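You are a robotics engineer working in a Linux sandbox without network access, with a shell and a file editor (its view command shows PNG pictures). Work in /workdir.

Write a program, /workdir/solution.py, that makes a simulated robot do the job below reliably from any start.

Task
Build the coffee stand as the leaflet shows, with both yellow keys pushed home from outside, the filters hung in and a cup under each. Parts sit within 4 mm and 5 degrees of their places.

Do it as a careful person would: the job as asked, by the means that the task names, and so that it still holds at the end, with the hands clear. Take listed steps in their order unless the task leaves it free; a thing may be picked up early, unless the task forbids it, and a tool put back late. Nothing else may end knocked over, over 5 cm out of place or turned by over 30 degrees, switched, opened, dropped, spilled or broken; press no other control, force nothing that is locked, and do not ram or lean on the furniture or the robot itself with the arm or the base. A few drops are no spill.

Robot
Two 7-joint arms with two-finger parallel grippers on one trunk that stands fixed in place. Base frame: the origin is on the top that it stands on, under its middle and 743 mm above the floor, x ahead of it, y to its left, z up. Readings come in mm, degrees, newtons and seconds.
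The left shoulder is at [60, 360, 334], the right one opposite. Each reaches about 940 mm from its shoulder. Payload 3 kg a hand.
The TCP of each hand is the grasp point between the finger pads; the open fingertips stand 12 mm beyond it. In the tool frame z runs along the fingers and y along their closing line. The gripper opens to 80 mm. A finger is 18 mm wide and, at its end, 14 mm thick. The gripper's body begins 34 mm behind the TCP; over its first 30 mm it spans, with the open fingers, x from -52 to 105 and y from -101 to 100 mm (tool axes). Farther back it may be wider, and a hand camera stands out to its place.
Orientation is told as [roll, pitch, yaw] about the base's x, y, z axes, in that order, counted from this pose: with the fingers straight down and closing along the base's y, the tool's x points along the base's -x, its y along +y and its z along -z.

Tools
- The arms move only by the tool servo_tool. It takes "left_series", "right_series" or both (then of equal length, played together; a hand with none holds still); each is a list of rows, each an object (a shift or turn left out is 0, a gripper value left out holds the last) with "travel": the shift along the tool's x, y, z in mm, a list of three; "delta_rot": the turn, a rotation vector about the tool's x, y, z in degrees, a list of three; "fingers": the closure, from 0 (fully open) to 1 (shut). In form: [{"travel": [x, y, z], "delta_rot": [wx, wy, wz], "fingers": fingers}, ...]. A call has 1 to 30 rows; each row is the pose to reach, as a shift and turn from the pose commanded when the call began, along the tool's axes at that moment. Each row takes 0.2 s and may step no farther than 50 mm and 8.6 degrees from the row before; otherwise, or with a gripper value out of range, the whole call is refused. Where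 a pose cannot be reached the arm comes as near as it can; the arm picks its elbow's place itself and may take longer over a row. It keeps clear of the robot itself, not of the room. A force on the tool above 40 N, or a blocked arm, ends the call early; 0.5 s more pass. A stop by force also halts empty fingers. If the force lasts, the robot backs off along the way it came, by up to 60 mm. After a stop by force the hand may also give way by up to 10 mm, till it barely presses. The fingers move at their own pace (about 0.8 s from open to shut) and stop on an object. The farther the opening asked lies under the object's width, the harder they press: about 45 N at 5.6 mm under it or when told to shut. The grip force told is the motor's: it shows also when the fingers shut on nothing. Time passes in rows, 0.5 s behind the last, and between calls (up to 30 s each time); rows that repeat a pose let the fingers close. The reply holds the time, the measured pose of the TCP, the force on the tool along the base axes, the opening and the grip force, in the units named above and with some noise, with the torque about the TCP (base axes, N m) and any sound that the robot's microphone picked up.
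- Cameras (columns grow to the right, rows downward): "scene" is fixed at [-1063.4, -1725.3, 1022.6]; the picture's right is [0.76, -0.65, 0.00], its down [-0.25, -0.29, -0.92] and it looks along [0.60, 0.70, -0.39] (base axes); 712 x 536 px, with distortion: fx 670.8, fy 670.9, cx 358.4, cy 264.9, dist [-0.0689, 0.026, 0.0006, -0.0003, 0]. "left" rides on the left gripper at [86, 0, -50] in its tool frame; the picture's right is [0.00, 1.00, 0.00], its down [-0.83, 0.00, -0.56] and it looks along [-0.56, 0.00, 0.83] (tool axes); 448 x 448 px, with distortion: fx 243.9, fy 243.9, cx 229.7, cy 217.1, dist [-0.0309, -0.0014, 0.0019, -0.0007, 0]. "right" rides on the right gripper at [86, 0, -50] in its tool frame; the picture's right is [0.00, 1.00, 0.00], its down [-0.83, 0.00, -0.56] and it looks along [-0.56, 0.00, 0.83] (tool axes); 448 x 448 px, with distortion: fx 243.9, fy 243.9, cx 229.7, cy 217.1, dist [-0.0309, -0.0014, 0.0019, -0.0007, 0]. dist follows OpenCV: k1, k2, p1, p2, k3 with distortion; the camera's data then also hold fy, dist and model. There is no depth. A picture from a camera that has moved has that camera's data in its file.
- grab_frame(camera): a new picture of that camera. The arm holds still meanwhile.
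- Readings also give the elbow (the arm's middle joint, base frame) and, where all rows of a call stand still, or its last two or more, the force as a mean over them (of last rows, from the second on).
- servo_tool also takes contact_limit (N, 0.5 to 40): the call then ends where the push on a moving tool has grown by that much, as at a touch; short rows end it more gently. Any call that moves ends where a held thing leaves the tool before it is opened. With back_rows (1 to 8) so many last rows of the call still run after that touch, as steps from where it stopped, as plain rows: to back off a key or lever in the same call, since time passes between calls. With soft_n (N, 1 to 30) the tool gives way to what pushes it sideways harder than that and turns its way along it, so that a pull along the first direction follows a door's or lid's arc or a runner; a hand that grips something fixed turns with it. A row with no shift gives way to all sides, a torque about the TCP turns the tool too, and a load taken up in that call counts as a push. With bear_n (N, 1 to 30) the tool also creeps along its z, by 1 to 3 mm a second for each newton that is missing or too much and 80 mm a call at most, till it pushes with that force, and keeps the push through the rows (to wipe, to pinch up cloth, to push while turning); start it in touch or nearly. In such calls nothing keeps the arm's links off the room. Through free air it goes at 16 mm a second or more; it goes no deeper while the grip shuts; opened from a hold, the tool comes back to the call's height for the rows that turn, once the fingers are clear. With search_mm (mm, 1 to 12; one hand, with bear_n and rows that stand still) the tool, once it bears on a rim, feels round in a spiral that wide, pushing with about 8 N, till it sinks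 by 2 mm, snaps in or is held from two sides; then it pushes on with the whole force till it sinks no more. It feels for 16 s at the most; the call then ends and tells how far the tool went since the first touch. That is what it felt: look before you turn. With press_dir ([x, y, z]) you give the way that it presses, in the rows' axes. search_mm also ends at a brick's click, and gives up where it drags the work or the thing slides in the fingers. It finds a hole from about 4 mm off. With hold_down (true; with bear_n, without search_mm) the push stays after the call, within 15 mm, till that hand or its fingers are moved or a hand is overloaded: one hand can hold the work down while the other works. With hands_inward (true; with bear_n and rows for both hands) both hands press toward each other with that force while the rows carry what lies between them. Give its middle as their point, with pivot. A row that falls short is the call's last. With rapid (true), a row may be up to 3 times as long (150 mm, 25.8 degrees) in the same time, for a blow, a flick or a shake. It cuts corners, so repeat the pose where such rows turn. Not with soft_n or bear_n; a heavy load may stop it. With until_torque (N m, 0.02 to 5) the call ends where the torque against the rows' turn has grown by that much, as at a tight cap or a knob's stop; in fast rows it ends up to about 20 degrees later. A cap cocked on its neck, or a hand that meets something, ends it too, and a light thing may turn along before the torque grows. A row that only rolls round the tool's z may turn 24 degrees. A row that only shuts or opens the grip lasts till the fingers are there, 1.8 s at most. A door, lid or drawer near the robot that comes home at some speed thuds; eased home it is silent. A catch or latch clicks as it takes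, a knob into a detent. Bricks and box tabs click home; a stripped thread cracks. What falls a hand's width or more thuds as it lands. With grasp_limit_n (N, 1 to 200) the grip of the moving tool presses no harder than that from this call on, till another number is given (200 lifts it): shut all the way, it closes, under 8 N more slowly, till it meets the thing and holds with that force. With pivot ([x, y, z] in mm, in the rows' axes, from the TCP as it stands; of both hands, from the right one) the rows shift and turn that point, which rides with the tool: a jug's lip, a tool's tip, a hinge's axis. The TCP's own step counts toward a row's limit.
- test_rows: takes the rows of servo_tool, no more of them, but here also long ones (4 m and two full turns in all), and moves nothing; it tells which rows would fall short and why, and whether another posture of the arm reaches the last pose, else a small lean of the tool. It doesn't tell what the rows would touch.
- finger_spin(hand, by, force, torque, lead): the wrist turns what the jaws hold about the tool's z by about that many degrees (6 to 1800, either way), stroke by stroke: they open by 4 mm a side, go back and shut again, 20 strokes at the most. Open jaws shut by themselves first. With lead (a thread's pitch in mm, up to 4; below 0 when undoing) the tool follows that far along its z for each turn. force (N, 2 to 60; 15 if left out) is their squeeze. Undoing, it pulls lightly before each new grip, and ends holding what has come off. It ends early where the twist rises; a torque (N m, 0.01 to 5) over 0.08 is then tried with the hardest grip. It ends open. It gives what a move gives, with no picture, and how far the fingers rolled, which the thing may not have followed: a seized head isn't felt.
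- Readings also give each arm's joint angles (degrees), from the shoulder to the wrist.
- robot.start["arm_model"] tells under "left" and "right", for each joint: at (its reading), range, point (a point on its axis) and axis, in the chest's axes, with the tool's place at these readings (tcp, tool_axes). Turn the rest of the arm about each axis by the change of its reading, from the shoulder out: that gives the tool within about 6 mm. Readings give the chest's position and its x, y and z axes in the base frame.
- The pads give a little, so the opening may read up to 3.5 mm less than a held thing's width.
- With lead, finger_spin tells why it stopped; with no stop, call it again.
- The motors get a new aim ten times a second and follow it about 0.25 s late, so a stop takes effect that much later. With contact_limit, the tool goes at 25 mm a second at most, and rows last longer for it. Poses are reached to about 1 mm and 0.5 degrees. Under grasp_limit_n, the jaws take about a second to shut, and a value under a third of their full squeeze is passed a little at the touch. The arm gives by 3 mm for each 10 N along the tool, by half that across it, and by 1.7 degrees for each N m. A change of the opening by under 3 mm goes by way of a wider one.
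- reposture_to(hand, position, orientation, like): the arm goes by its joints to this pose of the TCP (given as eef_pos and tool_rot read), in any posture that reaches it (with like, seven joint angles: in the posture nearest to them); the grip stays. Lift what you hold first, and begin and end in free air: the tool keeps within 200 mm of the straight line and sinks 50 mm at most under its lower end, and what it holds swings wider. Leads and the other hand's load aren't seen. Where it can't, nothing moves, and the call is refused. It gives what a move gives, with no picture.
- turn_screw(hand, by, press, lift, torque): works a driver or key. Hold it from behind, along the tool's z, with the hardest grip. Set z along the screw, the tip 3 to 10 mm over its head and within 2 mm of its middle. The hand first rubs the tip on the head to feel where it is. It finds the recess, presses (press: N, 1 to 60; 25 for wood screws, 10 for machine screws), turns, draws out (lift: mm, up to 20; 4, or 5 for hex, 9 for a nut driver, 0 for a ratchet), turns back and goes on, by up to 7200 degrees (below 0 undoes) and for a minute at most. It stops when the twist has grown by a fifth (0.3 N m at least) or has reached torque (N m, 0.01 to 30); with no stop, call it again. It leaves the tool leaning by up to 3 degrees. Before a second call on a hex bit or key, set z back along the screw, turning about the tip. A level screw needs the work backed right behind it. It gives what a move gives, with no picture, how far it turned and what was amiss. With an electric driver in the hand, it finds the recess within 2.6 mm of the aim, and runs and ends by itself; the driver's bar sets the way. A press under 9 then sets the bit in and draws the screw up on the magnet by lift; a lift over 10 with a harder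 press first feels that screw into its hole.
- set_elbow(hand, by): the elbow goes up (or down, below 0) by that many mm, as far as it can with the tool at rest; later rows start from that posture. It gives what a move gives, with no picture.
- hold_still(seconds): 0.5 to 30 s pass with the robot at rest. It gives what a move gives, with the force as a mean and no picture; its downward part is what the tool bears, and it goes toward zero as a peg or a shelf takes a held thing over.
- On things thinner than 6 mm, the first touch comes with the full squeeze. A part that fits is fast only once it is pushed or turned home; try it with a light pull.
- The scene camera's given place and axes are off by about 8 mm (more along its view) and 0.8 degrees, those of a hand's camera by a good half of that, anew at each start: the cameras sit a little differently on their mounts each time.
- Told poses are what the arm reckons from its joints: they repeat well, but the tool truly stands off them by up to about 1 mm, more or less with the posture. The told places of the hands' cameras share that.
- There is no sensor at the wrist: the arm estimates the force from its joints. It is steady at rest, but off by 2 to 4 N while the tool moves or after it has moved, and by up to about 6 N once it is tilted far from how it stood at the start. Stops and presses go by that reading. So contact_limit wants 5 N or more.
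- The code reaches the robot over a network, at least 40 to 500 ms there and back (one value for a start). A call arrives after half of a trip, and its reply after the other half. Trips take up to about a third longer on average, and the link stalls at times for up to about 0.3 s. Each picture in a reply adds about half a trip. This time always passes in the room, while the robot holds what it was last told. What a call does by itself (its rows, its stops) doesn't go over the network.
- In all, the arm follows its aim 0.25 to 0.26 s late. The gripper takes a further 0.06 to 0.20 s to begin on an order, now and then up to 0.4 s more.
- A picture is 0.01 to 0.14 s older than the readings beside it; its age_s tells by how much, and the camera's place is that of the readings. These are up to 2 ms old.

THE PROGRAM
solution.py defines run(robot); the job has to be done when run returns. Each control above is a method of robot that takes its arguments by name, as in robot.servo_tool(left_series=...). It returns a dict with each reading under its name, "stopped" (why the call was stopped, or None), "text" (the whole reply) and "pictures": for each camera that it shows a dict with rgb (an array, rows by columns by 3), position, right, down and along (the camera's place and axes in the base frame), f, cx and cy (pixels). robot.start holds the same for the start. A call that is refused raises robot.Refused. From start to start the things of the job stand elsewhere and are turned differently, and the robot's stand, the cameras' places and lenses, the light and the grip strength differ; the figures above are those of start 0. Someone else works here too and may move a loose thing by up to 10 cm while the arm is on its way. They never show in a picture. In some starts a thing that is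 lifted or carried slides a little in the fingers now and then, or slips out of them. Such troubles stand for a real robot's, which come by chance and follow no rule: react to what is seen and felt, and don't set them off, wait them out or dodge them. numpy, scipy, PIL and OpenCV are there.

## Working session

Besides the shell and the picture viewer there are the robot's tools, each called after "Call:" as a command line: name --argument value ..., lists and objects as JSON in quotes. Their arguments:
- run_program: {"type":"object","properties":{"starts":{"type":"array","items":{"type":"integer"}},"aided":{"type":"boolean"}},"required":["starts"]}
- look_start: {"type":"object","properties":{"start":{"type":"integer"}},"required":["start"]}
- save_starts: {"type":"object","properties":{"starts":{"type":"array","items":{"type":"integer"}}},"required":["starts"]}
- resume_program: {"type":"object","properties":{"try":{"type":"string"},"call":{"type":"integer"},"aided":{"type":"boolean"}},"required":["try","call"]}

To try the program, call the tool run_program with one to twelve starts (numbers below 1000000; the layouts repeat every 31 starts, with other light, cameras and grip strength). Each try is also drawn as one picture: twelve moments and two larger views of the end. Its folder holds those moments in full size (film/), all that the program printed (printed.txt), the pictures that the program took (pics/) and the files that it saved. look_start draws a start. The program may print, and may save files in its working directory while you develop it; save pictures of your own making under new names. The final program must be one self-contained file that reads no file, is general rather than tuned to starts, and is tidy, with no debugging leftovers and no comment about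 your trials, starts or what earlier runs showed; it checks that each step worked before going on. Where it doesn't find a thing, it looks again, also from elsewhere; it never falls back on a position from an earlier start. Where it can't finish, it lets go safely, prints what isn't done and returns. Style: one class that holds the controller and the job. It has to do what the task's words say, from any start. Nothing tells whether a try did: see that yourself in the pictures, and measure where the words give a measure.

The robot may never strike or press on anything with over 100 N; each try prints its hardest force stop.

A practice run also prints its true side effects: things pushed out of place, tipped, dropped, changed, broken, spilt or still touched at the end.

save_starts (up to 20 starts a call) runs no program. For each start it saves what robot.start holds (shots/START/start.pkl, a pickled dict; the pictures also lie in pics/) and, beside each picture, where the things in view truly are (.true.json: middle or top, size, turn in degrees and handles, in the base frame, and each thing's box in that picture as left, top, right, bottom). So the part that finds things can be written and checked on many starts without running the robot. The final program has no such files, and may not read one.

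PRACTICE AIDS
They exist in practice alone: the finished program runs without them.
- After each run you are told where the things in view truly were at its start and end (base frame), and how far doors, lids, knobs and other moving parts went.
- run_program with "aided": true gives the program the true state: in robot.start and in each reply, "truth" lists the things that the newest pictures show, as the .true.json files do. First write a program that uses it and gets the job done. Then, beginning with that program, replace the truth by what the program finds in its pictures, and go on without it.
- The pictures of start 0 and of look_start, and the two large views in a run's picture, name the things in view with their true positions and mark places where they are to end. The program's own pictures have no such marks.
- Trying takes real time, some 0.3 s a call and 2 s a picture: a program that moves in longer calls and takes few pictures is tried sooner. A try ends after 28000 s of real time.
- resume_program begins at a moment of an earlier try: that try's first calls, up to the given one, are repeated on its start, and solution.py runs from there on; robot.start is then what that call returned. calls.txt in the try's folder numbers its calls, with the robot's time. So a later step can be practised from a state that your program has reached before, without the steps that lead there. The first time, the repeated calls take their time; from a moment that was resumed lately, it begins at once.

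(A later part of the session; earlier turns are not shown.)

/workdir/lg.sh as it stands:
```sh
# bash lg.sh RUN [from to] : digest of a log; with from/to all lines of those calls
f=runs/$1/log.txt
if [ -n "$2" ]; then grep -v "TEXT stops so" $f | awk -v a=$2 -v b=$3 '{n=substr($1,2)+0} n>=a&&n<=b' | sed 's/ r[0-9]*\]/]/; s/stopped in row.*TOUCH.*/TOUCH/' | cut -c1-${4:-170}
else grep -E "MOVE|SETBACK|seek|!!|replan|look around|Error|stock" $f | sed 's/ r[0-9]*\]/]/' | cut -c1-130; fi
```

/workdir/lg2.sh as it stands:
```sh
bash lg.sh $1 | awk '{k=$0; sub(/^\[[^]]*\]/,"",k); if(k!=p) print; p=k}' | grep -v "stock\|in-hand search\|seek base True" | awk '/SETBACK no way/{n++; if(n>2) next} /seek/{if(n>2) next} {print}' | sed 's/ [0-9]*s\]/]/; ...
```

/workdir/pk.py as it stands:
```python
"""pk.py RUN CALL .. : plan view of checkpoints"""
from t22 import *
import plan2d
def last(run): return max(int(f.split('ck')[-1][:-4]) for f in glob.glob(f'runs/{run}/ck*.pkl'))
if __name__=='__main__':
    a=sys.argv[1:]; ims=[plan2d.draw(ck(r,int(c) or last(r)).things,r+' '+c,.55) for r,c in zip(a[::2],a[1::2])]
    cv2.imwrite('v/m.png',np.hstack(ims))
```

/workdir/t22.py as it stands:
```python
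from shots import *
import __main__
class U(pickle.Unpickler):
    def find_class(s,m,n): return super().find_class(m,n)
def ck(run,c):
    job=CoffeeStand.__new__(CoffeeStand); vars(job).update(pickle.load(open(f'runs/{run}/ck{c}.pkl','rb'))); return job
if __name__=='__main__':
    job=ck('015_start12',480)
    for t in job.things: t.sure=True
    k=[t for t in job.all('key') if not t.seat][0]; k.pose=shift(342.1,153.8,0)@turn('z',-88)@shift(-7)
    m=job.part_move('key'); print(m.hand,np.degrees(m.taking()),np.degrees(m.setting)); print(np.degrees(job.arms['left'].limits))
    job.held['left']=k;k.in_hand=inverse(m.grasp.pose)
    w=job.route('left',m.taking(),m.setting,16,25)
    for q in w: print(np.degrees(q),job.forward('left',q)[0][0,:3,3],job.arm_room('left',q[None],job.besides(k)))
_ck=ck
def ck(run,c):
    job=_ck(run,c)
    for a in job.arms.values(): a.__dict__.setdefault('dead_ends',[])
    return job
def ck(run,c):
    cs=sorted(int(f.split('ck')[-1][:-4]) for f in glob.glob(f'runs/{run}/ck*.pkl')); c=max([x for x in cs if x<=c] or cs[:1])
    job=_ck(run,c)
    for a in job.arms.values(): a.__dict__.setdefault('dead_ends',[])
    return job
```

Call:
run_program --starts '[31,34,36,37,39,41,42,45,46,47,71,82]' --aided true

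```text
start 31: the program ran to its end; ended at 1694 s after 841 calls; force stops 0; side effects: none; picture: runs/020_start31/film.png
truly, at the start (base frame, mm): coffee stand base middle [163.0, -92.0, 15.0], turned 89.0 degrees; filter board middle [333.0, 151.0, 7.0], turned -1.0 degrees; painted upright middle [209.0, 260.0, 7.0], turned 7.0 degrees; tenon key middle [440.0, 263.0, 11.0], turned -163.0 degrees; cloth filter middle [188.0, -346.0, 70.0], turned -156.0 degrees; painted upright middle [253.0, -325.0, 7.0], turned -7.0 degrees; tenon key middle [478.0, -212.0, 11.0], turned -173.0 degrees; enamel cup middle [349.0, -215.0, 29.0], turned 21.0 degrees; cloth filter middle [400.0, -533.0, 17.0], turned 35.0 degrees; leaflet middle [633.0, -120.0, 133.0], turned -88.0 degrees
truly, at the end (base frame, mm): coffee stand base middle [320.0, 4.0, 15.0], turned 90.0 degrees; filter board middle [321.0, 4.0, 207.0], turned 90.0 degrees; painted upright middle [321.0, 129.0, 124.0], turned 90.0 degrees; tenon key middle [320.0, -121.0, 225.0], turned -90.0 degrees; enamel cup middle [310.0, -47.0, 56.0], turned 178.0 degrees; cloth filter middle [289.0, -48.0, 179.0], turned 180.0 degrees; painted upright middle [320.0, -121.0, 124.0], turned -90.0 degrees; tenon key middle [321.0, 130.0, 225.0], turned 88.0 degrees; enamel cup middle [310.0, 56.0, 56.0], turned 180.0 degrees; cloth filter middle [289.0, 55.0, 179.0], turned 179.0 degrees
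The coffee stand is built.

start 34: the program ran to its end; ended at 1298 s after 707 calls; force stops 1, the hardest at 40 N; side effects: none; picture: runs/020_start34/film.png
truly, at the start (base frame, mm): coffee stand base middle [197.0, -140.0, 15.0], turned -92.0 degrees; filter board middle [293.0, 104.0, 7.0], turned 0.0 degrees; painted upright middle [299.0, 255.0, 7.0], turned -25.0 degrees; tenon key middle [443.0, -30.0, 11.0], turned 130.0 degrees; enamel cup middle [412.0, -156.0, 29.0], turned 86.0 degrees; cloth filter middle [151.0, -634.0, 17.0], turned 168.0 degrees; painted upright middle [274.0, -365.0, 7.0], turned 0.0 degrees; enamel cup middle [342.0, -267.0, 29.0], turned -118.0 degrees; cloth filter middle [327.0, -573.0, 19.0], turned -119.0 degrees; leaflet middle [588.0, -221.0, 133.0], turned -90.0 degrees
truly, at the end (base frame, mm): coffee stand base middle [310.0, 4.0, 15.0], turned -91.0 degrees; filter board middle [310.0, 5.0, 207.0], turned 89.0 degrees; painted upright middle [309.0, -120.0, 124.0], turned -91.0 degrees; tenon key middle [312.0, 130.0, 225.0], turned 89.0 degrees; enamel cup middle [298.0, -48.0, 56.0], turned 178.0 degrees; cloth filter middle [279.0, 56.0, 179.0], turned 180.0 degrees; painted upright middle [312.0, 129.0, 124.0], turned 89.0 degrees; tenon key middle [309.0, -121.0, 225.0], turned -91.0 degrees; enamel cup middle [300.0, 56.0, 56.0], turned -180.0 degrees; cloth filter middle [279.0, -48.0, 179.0], turned -180.0 degrees
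The coffee stand is built.

start 36: the program ran to its end; ended at 1526 s after 941 calls; force stops 0; side effects: dripper rack tipped; dripper rack was pushed out of place; picture: runs/020_start36/film.png
truly, at the start (base frame, mm): coffee stand base middle [234.0, -93.0, 15.0], turned -102.0 degrees; filter board middle [340.0, 153.0, 7.0], turned -4.0 degrees; painted upright middle [400.0, 291.0, 7.0], turned -13.0 degrees; tenon key middle [473.0, 44.0, 11.0], turned 99.0 degrees; enamel cup middle [381.0, 0.0, 29.0], turned -89.0 degrees; cloth filter middle [251.0, -420.0, 17.0], turned 36.0 degrees; painted upright middle [343.0, -310.0, 7.0], turned -1.0 degrees; tenon key middle [397.0, -220.0, 11.0], turned -173.0 degrees; enamel cup middle [446.0, -150.0, 29.0], turned 3.0 degrees; cloth filter middle [523.0, -542.0, 17.0], turned -107.0 degrees; leaflet middle [631.0, -68.0, 133.0], turned -93.0 degrees; filter drying rack middle [369.0, -462.0, 50.0], turned -91.0 degrees
truly, at the end (base frame, mm): coffee stand base middle [319.0, -8.0, 15.0], turned -90.0 degrees; filter board middle [466.0, 450.0, 7.0], turned 171.0 degrees; painted upright middle [320.0, 117.0, 124.0], turned 90.0 degrees; tenon key middle [425.0, 257.0, 11.0], turned 141.0 degrees; enamel cup middle [308.0, 43.0, 56.0], turned 177.0 degrees; cloth filter middle [250.0, -407.0, 17.0], turned 36.0 degrees; painted upright middle [318.0, -133.0, 124.0], turned -90.0 degrees; tenon key middle [397.0, -220.0, 11.0], turned -173.0 degrees; enamel cup middle [497.0, -200.0, 38.0], turned 91.0 degrees; cloth filter middle [523.0, -542.0, 17.0], turned -107.0 degrees
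Giving up: no way to put a cup in its place
Not done: 1 x cup, 1 x board, 2 x key, 2 x filter

start 37: the program ran to its end; ended at 1133 s after 627 calls; force stops 0; side effects: none; picture: runs/020_start37/film.png
truly, at the start (base frame, mm): coffee stand base middle [224.0, -105.0, 15.0], turned -98.0 degrees; filter board middle [276.0, 155.0, 7.0], turned -178.0 degrees; painted upright middle [438.0, 257.0, 7.0], turned -2.0 degrees; tenon key middle [381.0, -7.0, 11.0], turned -27.0 degrees; enamel cup middle [470.0, -37.0, 29.0], turned -4.0 degrees; cloth filter middle [217.0, -414.0, 17.0], turned -116.0 degrees; painted upright middle [405.0, -330.0, 7.0], turned 1.0 degrees; tenon key middle [478.0, -138.0, 11.0], turned -81.0 degrees; enamel cup middle [395.0, -131.0, 29.0], turned 12.0 degrees; cloth filter middle [528.0, -543.0, 17.0], turned -74.0 degrees; leaflet middle [632.0, -64.0, 133.0], turned -92.0 degrees; filter drying rack middle [403.0, -440.0, 50.0], turned -89.0 degrees
truly, at the end (base frame, mm): coffee stand base middle [344.0, -69.0, 15.0], turned -90.0 degrees; filter board middle [344.0, -69.0, 207.0], turned 91.0 degrees; painted upright middle [343.0, 56.0, 124.0], turned 90.0 degrees; tenon key middle [346.0, -194.0, 225.0], turned -90.0 degrees; enamel cup middle [333.0, -17.0, 56.0], turned 180.0 degrees; cloth filter middle [314.0, -120.0, 179.0], turned -179.0 degrees; painted upright middle [345.0, -194.0, 124.0], turned 90.0 degrees; tenon key middle [343.0, 56.0, 225.0], turned 90.0 degrees; enamel cup middle [334.0, -120.0, 56.0], turned 179.0 degrees; cloth filter middle [314.0, -18.0, 179.0], turned -179.0 degrees
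The coffee stand is built.

start 39: the program ran to its end; ended at 4149 s after 2561 calls; force stops 0; side effects: none; picture: runs/020_start39/film.png
truly, at the start (base frame, mm): coffee stand base middle [203.0, -111.0, 15.0], turned -178.0 degrees; filter board middle [354.0, 213.0, 7.0], turned 3.0 degrees; painted upright middle [267.0, 357.0, 7.0], turned -11.0 degrees; tenon key middle [402.0, 2.0, 11.0], turned 173.0 degrees; enamel cup middle [417.0, 98.0, 29.0], turned -87.0 degrees; cloth filter middle [120.0, -515.0, 17.0], turned 134.0 degrees; painted upright middle [317.0, -263.0, 7.0], turned -27.0 degrees; tenon key middle [460.0, -456.0, 11.0], turned 91.0 degrees; enamel cup middle [455.0, -136.0, 29.0], turned 177.0 degrees; cloth filter middle [447.0, -223.0, 27.0], turned -51.0 degrees; leaflet middle [631.0, -118.0, 133.0], turned -92.0 degrees; filter drying rack middle [276.0, -415.0, 50.0], turned -90.0 degrees
truly, at the end (base frame, mm): coffee stand base middle [275.0, 141.0, 15.0], turned -150.0 degrees; filter board middle [275.0, 141.0, 207.0], turned -150.0 degrees; painted upright middle [384.0, 203.0, 124.0], turned -150.0 degrees; tenon key middle [632.0, -296.0, 14.0], turned -136.0 degrees; enamel cup middle [313.0, 177.0, 56.0], turned 120.0 degrees; cloth filter middle [120.0, -515.0, 17.0], turned 134.0 degrees; painted upright middle [167.0, 79.0, 124.0], turned -150.0 degrees; tenon key middle [460.0, -456.0, 11.0], turned 91.0 degrees; cloth filter middle [377.0, -57.0, 17.0], turned 0.0 degrees
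Giving up: a key is nowhere to be seen
Not done: 2 x key, 2 x filter

start 41: the program ran to its end; ended at 1491 s after 979 calls; force stops 0; side effects: none; picture: runs/020_start41/film.png
truly, at the start (base frame, mm): coffee stand base middle [221.0, -83.0, 15.0], turned -93.0 degrees; filter board middle [323.0, 157.0, 7.0], turned 4.0 degrees; painted upright middle [204.0, 266.0, 7.0], turned 4.0 degrees; tenon key middle [470.0, 13.0, 11.0], turned -60.0 degrees; enamel cup middle [389.0, 17.0, 29.0], turned 103.0 degrees; cloth filter middle [238.0, -333.0, 25.0], turned 27.0 degrees; painted upright middle [324.0, -315.0, 7.0], turned -44.0 degrees; tenon key middle [166.0, -521.0, 11.0], turned -69.0 degrees; enamel cup middle [396.0, -159.0, 29.0], turned -168.0 degrees; cloth filter middle [385.0, -510.0, 55.0], turned 136.0 degrees; leaflet middle [613.0, -131.0, 133.0], turned -90.0 degrees; filter drying rack middle [320.0, -425.0, 50.0], turned -90.0 degrees
truly, at the end (base frame, mm): coffee stand base middle [316.0, 12.0, 15.0], turned -93.0 degrees; filter board middle [316.0, 12.0, 207.0], turned 87.0 degrees; painted upright middle [323.0, 137.0, 124.0], turned 87.0 degrees; tenon key middle [309.0, -113.0, 225.0], turned -93.0 degrees; enamel cup middle [303.0, -40.0, 56.0], turned 179.0 degrees; cloth filter middle [288.0, 66.0, 179.0], turned 176.0 degrees; painted upright middle [309.0, -113.0, 124.0], turned -93.0 degrees; tenon key middle [323.0, 137.0, 225.0], turned 87.0 degrees; enamel cup middle [308.0, 64.0, 56.0], turned 177.0 degrees; cloth filter middle [278.0, -39.0, 179.0], turned 178.0 degrees
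The coffee stand is built.

start 42: the program ran to its end; ended at 1187 s after 721 calls; force stops 0; side effects: none; picture: runs/020_start42/film.png
truly, at the start (base frame, mm): coffee stand base middle [266.0, -184.0, 15.0], turned -91.0 degrees; filter board middle [355.0, 48.0, 7.0], turned 0.0 degrees; painted upright middle [202.0, 182.0, 7.0], turned -17.0 degrees; tenon key middle [508.0, -159.0, 11.0], turned 84.0 degrees; enamel cup middle [397.0, -175.0, 29.0], turned 168.0 degrees; cloth filter middle [310.0, -622.0, 19.0], turned 53.0 degrees; painted upright middle [306.0, -410.0, 7.0], turned -2.0 degrees; tenon key middle [509.0, -267.0, 11.0], turned 75.0 degrees; enamel cup middle [438.0, -263.0, 29.0], turned -179.0 degrees; cloth filter middle [483.0, -645.0, 17.0], turned -73.0 degrees; leaflet middle [640.0, -189.0, 133.0], turned -90.0 degrees; filter drying rack middle [354.0, -536.0, 50.0], turned -94.0 degrees
truly, at the end (base frame, mm): coffee stand base middle [335.0, -41.0, 15.0], turned -90.0 degrees; filter board middle [336.0, -41.0, 207.0], turned -90.0 degrees; painted upright middle [336.0, 84.0, 124.0], turned 90.0 degrees; tenon key middle [335.0, -167.0, 225.0], turned -87.0 degrees; enamel cup middle [324.0, -93.0, 56.0], turned 178.0 degrees; cloth filter middle [307.0, 10.0, 179.0], turned -180.0 degrees; painted upright middle [335.0, -165.0, 124.0], turned -90.0 degrees; tenon key middle [336.0, 85.0, 225.0], turned 91.0 degrees; enamel cup middle [325.0, 10.0, 56.0], turned -179.0 degrees; cloth filter middle [306.0, -93.0, 179.0], turned 177.0 degrees
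The coffee stand is built.

start 45: the program ran to its end; ended at 3235 s after 2064 calls; force stops 24, the hardest at 67 N; side effects: none; picture: runs/020_start45/film.png
truly, at the start (base frame, mm): coffee stand base middle [300.0, -260.0, 15.0], turned -72.0 degrees; filter board middle [194.0, -15.0, 7.0], turned 50.0 degrees; painted upright middle [164.0, 112.0, 7.0], turned 42.0 degrees; tenon key middle [436.0, -9.0, 11.0], turned -42.0 degrees; enamel cup middle [391.0, -83.0, 29.0], turned 32.0 degrees; cloth filter middle [445.0, -475.0, 21.0], turned 44.0 degrees; painted upright middle [509.0, -386.0, 7.0], turned 23.0 degrees; tenon key middle [600.0, -205.0, 11.0], turned -155.0 degrees; enamel cup middle [482.0, -146.0, 29.0], turned -73.0 degrees; cloth filter middle [751.0, -313.0, 17.0], turned -77.0 degrees; leaflet middle [579.0, 34.0, 133.0], turned -45.0 degrees; filter drying rack middle [586.0, -464.0, 50.0], turned -43.0 degrees
truly, at the end (base frame, mm): coffee stand base middle [420.0, -358.0, 15.0], turned -142.0 degrees; filter board middle [420.0, -357.0, 207.0], turned -142.0 degrees; painted upright middle [518.0, -281.0, 124.0], turned -142.0 degrees; tenon key middle [203.0, -564.0, 11.0], turned 49.0 degrees; enamel cup middle [370.0, -378.0, 56.0], turned 139.0 degrees; cloth filter middle [367.0, -363.0, 179.0], turned 116.0 degrees; painted upright middle [321.0, -435.0, 124.0], turned 38.0 degrees; tenon key middle [586.0, -123.0, 11.0], turned 136.0 degrees; enamel cup middle [456.0, -315.0, 56.0], turned 126.0 degrees; cloth filter middle [751.0, -313.0, 17.0], turned -77.0 degrees
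Giving up: the hand met something on its way in
Not done: 1 x filter

start 46: the program ran to its end; ended at 1054 s after 652 calls; force stops 2, the hardest at 40 N; side effects: none; picture: runs/020_start46/film.png
truly, at the start (base frame, mm): coffee stand base middle [236.0, -175.0, 15.0], turned -90.0 degrees; filter board middle [355.0, 45.0, 7.0], turned 0.0 degrees; painted upright middle [237.0, 208.0, 7.0], turned 34.0 degrees; tenon key middle [377.0, -31.0, 11.0], turned 7.0 degrees; enamel cup middle [434.0, -123.0, 29.0], turned -160.0 degrees; cloth filter middle [262.0, -452.0, 64.0], turned -100.0 degrees; painted upright middle [328.0, -444.0, 7.0], turned -10.0 degrees; tenon key middle [468.0, -566.0, 11.0], turned 90.0 degrees; enamel cup middle [447.0, -287.0, 29.0], turned 121.0 degrees; cloth filter middle [294.0, -637.0, 17.0], turned 14.0 degrees; leaflet middle [624.0, -309.0, 133.0], turned -92.0 degrees; filter drying rack middle [188.0, -540.0, 50.0], turned -84.0 degrees
truly, at the end (base frame, mm): coffee stand base middle [332.0, -31.0, 15.0], turned -90.0 degrees; filter board middle [332.0, -31.0, 207.0], turned 90.0 degrees; painted upright middle [332.0, 94.0, 124.0], turned 90.0 degrees; tenon key middle [490.0, -190.0, 8.0], turned 11.0 degrees; enamel cup middle [320.0, 20.0, 56.0], turned -179.0 degrees; cloth filter middle [445.0, -765.0, 17.0], turned 94.0 degrees; painted upright middle [332.0, -156.0, 124.0], turned -90.0 degrees; tenon key middle [332.0, 97.0, 225.0], turned 90.0 degrees; enamel cup middle [321.0, -83.0, 56.0], turned 178.0 degrees; cloth filter middle [294.0, -637.0, 17.0], turned 14.0 degrees
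Giving up: no way to put a key in its place
Not done: 2 x key, 2 x filter

start 47: the program ran to its end; ended at 3500 s after 2191 calls; force stops 1, the hardest at 40 N; side effects: none; picture: runs/020_start47/film.png
truly, at the start (base frame, mm): coffee stand base middle [269.0, -76.0, 15.0], turned -91.0 degrees; filter board middle [337.0, 150.0, 7.0], turned -1.0 degrees; painted upright middle [358.0, 273.0, 7.0], turned -11.0 degrees; tenon key middle [448.0, -230.0, 11.0], turned 0.0 degrees; enamel cup middle [444.0, -11.0, 29.0], turned 2.0 degrees; cloth filter middle [338.0, -291.0, 31.0], turned -149.0 degrees; painted upright middle [327.0, -298.0, 7.0], turned -24.0 degrees; tenon key middle [482.0, -343.0, 11.0], turned 95.0 degrees; enamel cup middle [436.0, -89.0, 29.0], turned 180.0 degrees; cloth filter middle [157.0, -494.0, 44.0], turned 91.0 degrees; leaflet middle [609.0, -144.0, 133.0], turned -89.0 degrees; filter drying rack middle [281.0, -442.0, 50.0], turned -93.0 degrees
truly, at the end (base frame, mm): coffee stand base middle [317.0, -4.0, 15.0], turned -90.0 degrees; filter board middle [317.0, -14.0, 191.0], turned -90.0 degrees; painted upright middle [317.0, 115.0, 124.0], turned 90.0 degrees; enamel cup middle [302.0, -61.0, 56.0], turned -174.0 degrees; cloth filter middle [568.0, 171.0, 17.0], turned 154.0 degrees; painted upright middle [290.0, -300.0, 7.0], turned -113.0 degrees; tenon key middle [482.0, -343.0, 11.0], turned 95.0 degrees; enamel cup middle [301.0, 47.0, 56.0], turned -173.0 degrees; cloth filter middle [149.0, -486.0, 17.0], turned 53.0 degrees
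Giving up: no way to put a cup in its place
Not done: 1 x cup, 2 x key, 2 x filter

start 71: the program ran to its end; ended at 80 s after 36 calls; force stops 0; side effects: none; picture: runs/020_start71/film.png
truly, at the start (base frame, mm): coffee stand base middle [250.0, -107.0, 15.0], turned -97.0 degrees; filter board middle [313.0, 148.0, 7.0], turned -3.0 degrees; painted upright middle [324.0, 288.0, 7.0], turned 13.0 degrees; tenon key middle [389.0, 9.0, 11.0], turned -145.0 degrees; enamel cup middle [480.0, -49.0, 29.0], turned 165.0 degrees; painted upright middle [275.0, -362.0, 7.0], turned -5.0 degrees; tenon key middle [448.0, -332.0, 11.0], turned 116.0 degrees; enamel cup middle [423.0, -153.0, 29.0], turned -92.0 degrees; cloth filter middle [406.0, -522.0, 17.0], turned -119.0 degrees; leaflet middle [642.0, -100.0, 133.0], turned -89.0 degrees; filter drying rack middle [261.0, -471.0, 50.0], turned -95.0 degrees
truly, at the end (base frame, mm): coffee stand base middle [250.0, -107.0, 15.0], turned -97.0 degrees; filter board middle [313.0, 148.0, 7.0], turned -3.0 degrees; painted upright middle [324.0, 288.0, 7.0], turned 13.0 degrees; tenon key middle [389.0, 9.0, 11.0], turned -145.0 degrees; enamel cup middle [480.0, -49.0, 29.0], turned 165.0 degrees; cloth filter middle [115.0, -570.0, 17.0], turned -50.0 degrees; painted upright middle [275.0, -362.0, 7.0], turned -5.0 degrees; tenon key middle [448.0, -332.0, 11.0], turned 116.0 degrees; enamel cup middle [423.0, -153.0, 29.0], turned -92.0 degrees; cloth filter middle [406.0, -522.0, 17.0], turned -119.0 degrees
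Giving up: the base cannot be brought within reach
Not done: 2 x upright, 2 x cup, 1 x board, 2 x key, 2 x filter

start 82: the program ran to its end; ended at 673 s after 377 calls; force stops 0; side effects: none; picture: runs/020_start82/film.png
truly, at the start (base frame, mm): coffee stand base middle [266.0, -183.0, 15.0], turned -90.0 degrees; filter board middle [372.0, 57.0, 7.0], turned 1.0 degrees; painted upright middle [221.0, 168.0, 7.0], turned -6.0 degrees; tenon key middle [514.0, -48.0, 11.0], turned -77.0 degrees; enamel cup middle [417.0, -126.0, 29.0], turned 10.0 degrees; cloth filter middle [361.0, -581.0, 17.0], turned -24.0 degrees; painted upright middle [321.0, -396.0, 7.0], turned 1.0 degrees; tenon key middle [161.0, -430.0, 11.0], turned 7.0 degrees; enamel cup middle [442.0, -230.0, 29.0], turned -73.0 degrees; cloth filter middle [425.0, -358.0, 17.0], turned 170.0 degrees; leaflet middle [641.0, -179.0, 133.0], turned -90.0 degrees; filter drying rack middle [319.0, -506.0, 50.0], turned -89.0 degrees
truly, at the end (base frame, mm): coffee stand base middle [266.0, -183.0, 15.0], turned -90.0 degrees; filter board middle [372.0, 57.0, 7.0], turned 1.0 degrees; painted upright middle [267.0, -58.0, 124.0], turned -90.0 degrees; tenon key middle [514.0, -48.0, 11.0], turned -77.0 degrees; enamel cup middle [417.0, -126.0, 29.0], turned 10.0 degrees; cloth filter middle [361.0, -581.0, 17.0], turned -24.0 degrees; painted upright middle [321.0, -396.0, 7.0], turned 1.0 degrees; tenon key middle [161.0, -430.0, 11.0], turned 7.0 degrees; enamel cup middle [442.0, -230.0, 29.0], turned -73.0 degrees; cloth filter middle [425.0, -358.0, 17.0], turned 170.0 degrees
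Giving up: no way to put a upright in its place
Not done: 1 x upright, 2 x cup, 1 x board, 2 x key, 2 x filter
```

```bash
cd /workdir; cat v/dryall.txt | cut -c1-300; for s in 71 82; do echo == $s; grep stock runs/020_start$s/log.txt | sed 's/array//g; s/  */ /g' | cut -c1-700 | head -2; bash lg2.sh 020_start$s | head -20; done
```

```text
6 75s 21 [344. -69.] cu:l0/0 ke:l15/15 cu:l0/0 ke:r0/0 fi:r55/56 ba:l0/0 fi:r22/20 ra:r15/15 U:l34/56 U:r12/78 C:l0/0 C:l30/30 B:r12/12 K:l0/0 K:r0/0 pl pr fi^r30/72 F:l7/7 ra:r15/15 fi^r20/71 F:r32/32 R:r30/30
14 61s 11 [ 312. -189.] bo:r0/0 cu:r0/0 fi:r17/34 ba:l0/0 ra:r50/50 U:r34/56 U:r34/56 C:l0/0 C:r30/30 B:r24/24 K:l0/0 !!key !!key !!pinch !!RACK
16 89s 19 [317.  -5.] bo:l12/12 fi:l15/25 ba:l0/0 ra:r50/50 U:r34/56 U:l34/56 C:l0/0 C:r0/0 B:l0/0 K:r15/15 ke:r0/0 K:r15/15 pr pl fi^l20/71 ~ F:l45/45 ra:r15/15 fi:r80/29 fi^r21/64 F:l14/14 R:r50/50
17 44s 15 [322.  -9.] cu:l0/0 ke:l35/35 ba:l0/0 U:r34/56 U:l34/56 C:l15/15 C:l30/30 B:l24/24 K:l0/0 ke:l40/40 K:r0/0 pr pl F:r32/32 fi:r54/54 fi^r21/64 F:l7/7
18 233s 16 [326. -19.] cu:l0/0 cu:l0/0 ke:l0/0 ba:l0/0 fi:l20/53 fi:r24/37 ra:l42/42 U:r34/56 U:r34/56 C:l0/0 C:l30/30 B:l24/24 K:l0/0 ra:r0/0 K:r30/30 pl pr F:r41/66 !!filter !!filter !!RACK
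19 62s 19 [345. -64.] cu:l0/0 ke:l15/15 ke:l15/15 ba:l0/0 fi:r30/20 ra:r50/50 U:r34/56 up:r34/34 U:r12/78 C:r0/0 C:l0/0 B:l0/0 K:l0/0 K:l0/0 pl pr fi^r22/65 F:l7/7 fi^r30/72 F:l7/7 R:r50/50
20 309s 21 [339. -39.] bo:l0/0 cu:l0/0 ke:r0/0 ba:l0/0 fi:r17/17 fi:r37/23 ra:r42/42 U:r34/56 U:r34/56 C:l0/0 C:r30/30 B:l0/0 ~ K:r40/40 ra:r30/30 ke:r54/54 ~ ~ K:l0/0 pl pr F:r30/72 ra:r0/0 fi^r21/64 F:r7/7 R:r42/42
21 299s 16 [322. -13.] bo:l0/0 ke:l20/20 ba:l0/0 up:r24/24 U:r34/56 U:r34/56 C:l0/0 C:r0/0 B:l0/0 K:r0/0 K:l15/15 pl pr F:r25/52 ra:r42/42 fi^r22/64 F:r7/7 R:r42/42
22 70s 15 [321. -20.] bo:l0/0 ke:r0/0 ba:l0/0 fi:r22/22 U:r34/56 up:r12/12 U:l34/56 C:r30/30 C:l30/30 B:l0/0 K:l15/15 K:r30/30 pr pl F:r44/37 fi^r21/64 F:l7/7
23 160s 17 [324. -22.] ke:l15/15 ba:l0/0 fi:r32/10 fi:r37/39 ra:r50/50 U:l34/56 U:r34/56 C:l0/0 C:r30/30 B:l24/24 K:l0/0 K:r15/15 pl pr fi^r30/72 F:l7/7 fi^r21/64 F:r7/7 R:r50/50
24 133s 18 [346. -73.] cu:l0/0 ke:l0/0 ke:r0/0 ba:l0/0 ra:r42/42 U:l24/66 U:l34/56 C:l0/0 C:r15/15 B:r0/0 K:r0/0 K:l0/0 pr pl fi^r22/72 F:l32/32 ra:r15/15 fi^r40/73 F:l7/7 R:r42/42
26 77s 15 [346. -66.] bo:l0/0 cu:l0/0 ke:r20/20 ke:l0/0 ba:l0/0 U:r34/56 U:l34/56 C:l0/0 C:r15/15 B:l0/0 K:r0/0 K:l0/0 pr pl F:r22/22 fi^r47/46 F:l7/7
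27 102s 20 [ 360. -110.] cu:l0/0 ke:l0/0 ke:l15/15 fi:r19/20 ba:l0/0 ra:r50/50 up:r24/24 U:r34/56 U:l34/56 C:l0/0 C:l30/30 B:r12/12 K:r0/0 K:l0/0 pl pl fi^r21/78 F:l24/24 fi:r12/12 fi^r40/73 F:l20/20 R:r50/50
28 239s 20 [318. -10.] ke:l20/20 ke:r0/0 fi:l52/50 ba:l0/0 ra:l50/50 U:r34/56 U:r34/56 C:r0/0 cu:l15/15 C:l0/0 B:r12/12 K:r0/0 K:l0/0 pl pr fi^r22/65 F:l7/7 fi^l21/64 ~ F:r14/14 ra:l15/15 ~ ra:l15/15 R:r42/42
29 79s 19 [336. -39.] bo:l0/0 cu:l0/0 ke:l30/30 ba:l0/0 fi:r32/26 fi:r46/18 ra:r42/42 U:r34/56 U:l34/56 C:l0/0 C:r30/30 B:l0/0 K:r0/0 K:l15/15 pl pr fi^r30/72 F:l7/7 fi^r21/64 F:r7/7 R:r42/42
30 44s 12 [344. -58.] bo:l0/0 ke:r0/0 ba:l0/0 U:r34/56 U:l34/56 C:l0/0 C:r0/0 B:l0/0 K:r0/0 K:r30/30 pr pl F:r14/14 F:r20/20
== 71
[35 48s r161] stock [('base', ([ 250., -107., 15.]), 0.88), ('board', ([314., 147., 7.]), 0.94), ('rack', ([ 261., -471., 50.]), 0.91), ('leaflet', ([339., 488., 131.]), 0.68), ('cup', ([483., -50., 29.]), 0.7), ('cup', ([ 424., -152., 29.]), 0.7), ('upright', ([325., 287., 7.]), 0.87), ('upright', ([ 275., -362., 7.]), 0.81), ('filter', ([ 116., -570., 16.]), 0.75), ('filter', ([ 404., -523., 18.]), 0.72), ('key', ([ 448., -332., 11.]), 0.8), ('key', ([389., 9., 11.]), 0.75)] [([610., 490., 20.]), ([ 90., 490., 20.]), ([ 470., -550., 20.]), ([470., 250., 20.])]
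[35] SETBACK the base cannot be brought within reach
== 82
[35 50s r220] stock [('base', ([ 267., -183., 15.]), 0.85), ('board', ([372., 56., 7.]), 0.92), ('rack', ([ 320., -507., 50.]), 0.92), ('cup', ([ 443., -229., 29.]), 0.69), ('cup', ([ 417., -126., 29.]), 0.65), ('upright', ([221., 167., 7.]), 0.84), ('upright', ([ 321., -397., 7.]), 0.77), ('filter', ([ 424., -360., 19.]), 0.77), ('filter', ([ 362., -583., 16.]), 0.68), ('key', ([ 162., -431., 11.]), 0.78), ('key', ([513., -48., 11.]), 0.71)] [([ 470., -350., 20.]), ([ 90., 230., 20.]), ([ 70., -590., 20.]), ([ 70., -230., 20.])]
[35] look around leaflet [ 470. -350. 20.]
[42] MOVE upright right to 1 True [266.5 -58.1 10. ] cost 2.3 w 50
[70] SETBACK no way to put a upright in its place
[87] seek upright True [ 321. -396.5 7. ] [-0. 0. 1.] 0.79 False
[87] SETBACK no way to put a upright in its place
[99] seek upright True [ 320.9 -396.4 7. ] [-0. 0. 1.] 0.82 False
```

```bash
cd /workdir; python3 pk.py 020_start71 0 020_start82 0
```

```text
(no output)
```

View /workdir/v/m.png

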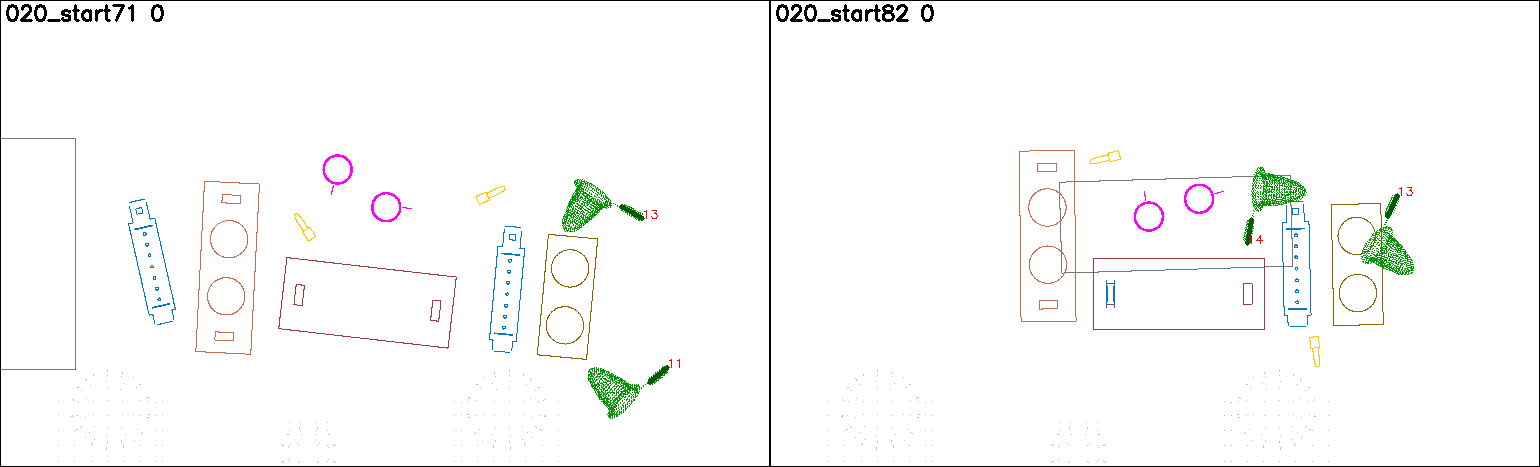

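```bash
cd /workdir; for s in 45; do echo == $s; grep stock runs/020_start$s/log.txt | sed 's/array//g; s/  */ /g' | cut -c1-600 | head -1; bash lg2.sh 020_start$s 90 | head -90; done; for s in 31 34 36 37 39 41 42 46 47; do grep stock runs/020_start$s/log.txt | head -1 | grep -o "'leaflet[^)]*), [0-9.]*"; done
```

```text
== 45
[34 44s r142] stock [('base', ([ 300., -260., 15.]), 0.91), ('board', ([194., -16., 7.]), 0.93), ('rack', ([ 585., -464., 50.]), 0.89), ('leaflet', ([581., 38., 131.]), 0.75), ('cup', ([ 482., -146., 29.]), 0.64), ('cup', ([390., -84., 29.]), 0.63), ('upright', ([165., 112., 7.]), 0.8), ('upright', ([ 508., -386., 7.]), 0.69), ('filter', ([ 446., -475., 22.]), 0.73), ('key', ([435., -8., 11.]), 0.8), ('key', ([ 600., -205., 11.]), 0.75)] [([630., 170., 20.]), ([ 430., -490., 20.]), ([230., 370., 20.]), ([ 690., -710., 20.])]
[34] look around filter [820.5 -88.8 56.4]
[34] look around filter [132.1 562.6 91.8]
[42] look around filter [630. 170. 20.]
[42] look around filter [ 430. -490. 20.]
[51] look around filter [230. 370. 20.]
[67] look around filter [ 690. -710. 20.]
[71] !! stopped right [ 43.8 34.2 10.6 34.8 1.5 91.1 -144.3] [-25.1 24. -7.3 106.5 -10.4 3
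[86] MOVE board right to rest [ 505.5 -664.1 0. ] cost 7.7 w 38
[110] MOVE cup right to rest [337.9 240.4 0. ] cost 5.8 w 55.5
[132] MOVE filter right to rest [295.1 69.8 53.5] cost 16.0 w 5
[155] MOVE key right to rest [429.8 -78.9 0. ] cost 7.6 w 20
[173] MOVE base left to rest [ 311.8 -188.1 -0. ] cost 0.2 w 43
[180] !! stopped left [ 6.9 -14.6 9.6 92.6 11.6 76.9 -36.8] [ 58.2 34.9 11.9 100.4 -9.5 45
[182] !! stopped left [ 7.8 -15.2 10.8 88.6 8.9 79.9 -38.4] [ 58.2 34.9 11.9 100.4 -9.5 45
[184] !! stopped left [ 8. -11.7 12.6 83.6 1.2 88.6 -41.8] [ 58.2 34.9 11.9 100.4 -9.5 45.
[187] !! stopped left [ 15.3 -4.4 14.4 97.5 -29.7 107.2 -60.2] [ 58.2 34.9 11.9 100.4 -9.5
[187] SETBACK no free way for the left arm
[187] MOVE base right to rest [ 311.8 -188.1 -0. ] cost 1.5 w 43
[189] !! stopped left [ 15.5 -3.5 14.8 94.5 -29.5 109.1 -59.8] [-85. -28. 0. 128. 0. 80. -
[191] !! stopped left [ 15.9 -2.4 15.3 91. -29.8 111.6 -59.5] [-85. -28. 0. 128. 0. 80. -2
[193] !! stopped left [ 15.7 -2.4 15.2 89.9 -29.4 112.1 -58.6] [-85. -28. 0. 128. 0. 80. -
[195] !! stopped left [ 15.7 -1.2 15.3 85.5 -28.4 114.6 -58.8] [-85. -28. 0. 128. 0. 80. -
[195] SETBACK no free way for the left arm
[195] MOVE base right to rest [ 311.8 -188.1 -0. ] cost 2.1 w 43
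[197] !! stopped left [ 14.7 -2.9 14.3 87.4 -27.6 113.3 -57.7] [-85. -28. 0. 128. 0. 80. -
[199] !! stopped left [ 14.8 -3.9 14.5 88. -28.4 111.2 -55.7] [-85. -28. 0. 128. 0. 80. -2
[201] !! stopped left [ 14.6 -3.9 14.4 86.9 -28.4 111.2 -53.5] [-85. -28. 0. 128. 0. 80. -
[226] MOVE rack right to rest [207.3 276.8 0. ] cost 6.8 w 38
[248] SETBACK holding something is in the way of the rack
[257] MOVE upright right to 1 True [274.3 -69.2 10. ] cost 2.1 w 50
[285] MOVE upright right to -1 True [ 352. -306.8 10. ] cost 0.8 w 50
[311] MOVE cup right to 1 True [ 297. -138.5 27. ] cost 1.4 w 55.5
[334] MOVE cup right to rest [374.2 239.7 0. ] cost 8.1 w 55.5
[357] MOVE cup right to -1 True [ 329.3 -237.4 27. ] cost 2.9 w 55.5
[362] !! stopped right [ 67.8 28. 2.2 112.2 -43.1 48.8 -58.4] [ 72.9 38.8 -0.8 95.4 -37.5 
[364] !! stopped right [ 64.9 7.6 2.2 136.8 -46.3 44.2 -56.3] [ 72.9 38.8 -0.8 95.4 -37.5 
[366] !! stopped right [ 61.4 3.9 3.2 117. -34.9 61.1 -77.1] [ 72.9 38.8 -0.8 95.4 -37.5 5
[368] !! stopped right [ 59.2 -1.4 2.4 114.4 -36.4 58.1 -77.4] [ 72.9 38.8 -0.8 95.4 -37.5
[368] SETBACK no free way for the right arm
[368] MOVE cup right to -1 True [ 329.3 -237.4 27. ] cost 10.8 w 55.5
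[369] !! stopped right [ 59.2 -1.4 2.4 114.4 -36.4 58.1 -77.4] [ 72.9 38.8 -0.8 95.4 -37.5
[372] !! stopped right [ 69.9 16.7 3.8 112.5 -37.2 59.1 -64.1] [ 72.9 38.8 -0.8 95.4 -37.5
[374] !! stopped right [ 68.6 18.5 3.4 109.8 -37. 59.1 -66.3] [ 72.9 38.8 -0.8 95.4 -37.5 
[376] !! stopped right [ 63.6 10.4 1.2 110.5 -33.5 61.4 -68.6] [ 72.9 38.8 -0.8 95.4 -37.5
[376] SETBACK no free way for the right arm
[376] MOVE cup left to rest [ 499.6 -124.5 0. ] cost 13.9 w 55.5
[393] !! stopped left [ -6.1 -19.5 2.9 136.8 -121.1 -8.3 -105.3] [ 46.7 28.6 -0.8 116. -58
[396] !! stopped left [ -55.8 -42.5 56.1 126.4 -113.1 -25.5 -82.2] [ 46.7 28.6 -0.8 116. -
[398] !! stopped left [ -32.4 -18.8 70.8 116.3 -115.6 -17.3 -89.9] [ 46.7 28.6 -0.8 116. -
[398] SETBACK holding no free way for the left arm
[399] !! stopped left [ -32.4 -18.8 70.8 116.3 -115.6 -17.3 -89.9] [ 29.6 28.6 20.3 119.8 
[402] SETBACK holding no free way for the left arm
[403] !! stopped left [ -32.4 -18.8 70.8 116.3 -115.6 -17.3 -89.9] [ 56. 54.2 -3.5 64.2 -2
[406] SETBACK holding no free way for the left arm
[407] !! stopped left [ -32.4 -18.8 70.8 116.3 -115.6 -17.3 -89.9] [ 32.2 28.1 10.6 120.3 
[409] !! stopped left [ -50.4 -33.4 77.9 84.8 -129.6 -26.5 -57.8] [ 32.2 28.1 10.6 120.3 -
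[411] !! stopped left [ -39.3 -13.6 68.6 99.8 -113.4 -12. -91.3] [ 32.2 28.1 10.6 120.3 -6
[414] !! stopped left [ 17.3 -2. 35.2 104.3 -92.5 -12.9 -99.4] [ 32.2 28.1 10.6 120.3 -68.
[414] SETBACK holding no free way for the left arm
[415] !! stopped left [ 17.3 -2. 35.2 104.3 -92.5 -12.9 -99.4] [ 52.2 30.9 0.4 109.2 127.5
[442] seek cup True [ 495.4 -174.6 28.9] [ 0. -0. 1.] 0.79 False
[442] MOVE cup right to -1 True [ 329.3 -237.4 27. ] cost 5.2 w 55.5
[463] MOVE board right to -1 True [ 313.2 -188. 200. ] cost 1.0 w 38
[487] MOVE key right to 1 True [272.2 -62.5 214. ] cost 1.6 w 16
[514] MOVE key right to -1 True [ 354.2 -313.4 214. ] cost 4.0 w 16
[533] SETBACK holding the key has slid in the fingers
[543] SETBACK holding something is in the way of the key
[552] MOVE key right to -1 True [ 354.2 -313.4 214. ] cost 4.2 w 16
[576] MOVE key right pinch cost 0.8 w 34
[589] MOVE key left pinch cost 0.2 w 34
[640] look around filter [ 82.4 569.9 39.3]
[651] MOVE filter left to 1 False [ 297. -138.5 214. ] cost 8.3 w 13.5
[659] replan
[673] seek filter False [270.5 719.7 117.1] [ 0.9 -0.2 -0.3] 0.17 False
[708] look around filter [ 82.2 565.5 50.3]
[719] MOVE filter left to 1 False [ 297. -138.5 214. ] cost 9.7 w 13.5
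[727] replan
[739] seek filter False [293.1 978.8 187.7] [0.7 0.7 0.1] 0.14 False
[777] look around filter [ 82.1 568.4 58.1]
[788] look around filter [801.8 -92.4 80.3]
[788] look around filter [190. 450. 20.]
[796] look around filter [290. 70. 20.]
[808] look around filter [630. 170. 20.]
[808] look around filter [ 90. 230. 20.]
[825] MOVE filter right to rest [ 524. -219.6 37.5] cost 16.4 w 5
[837] replan
[867] seek filter False [124.3 470.9 141.7] [-0.8 -0.2 -0.5] 0.22 False
[903] look around filter [ 81.3 570.6 27.5]
[914] look around filter [812. -88.3 68.4]
[914] look around filter [190. 450. 20.]
'leaflet', array([ 638., -118.,  131.]), 0.82
'leaflet', array([ 593., -221.,  131.]), 0.76
'leaflet', array([637., -69., 131.]), 0.72
'leaflet', array([637., -64., 131.]), 0.73
'leaflet', array([ 637., -115.,  131.]), 0.71
'leaflet', array([ 613., -131.,  131.]), 0.87
'leaflet', array([ 629., -312.,  131.]), 0.75
'leaflet', array([ 615., -142.,  131.]), 0.81
```

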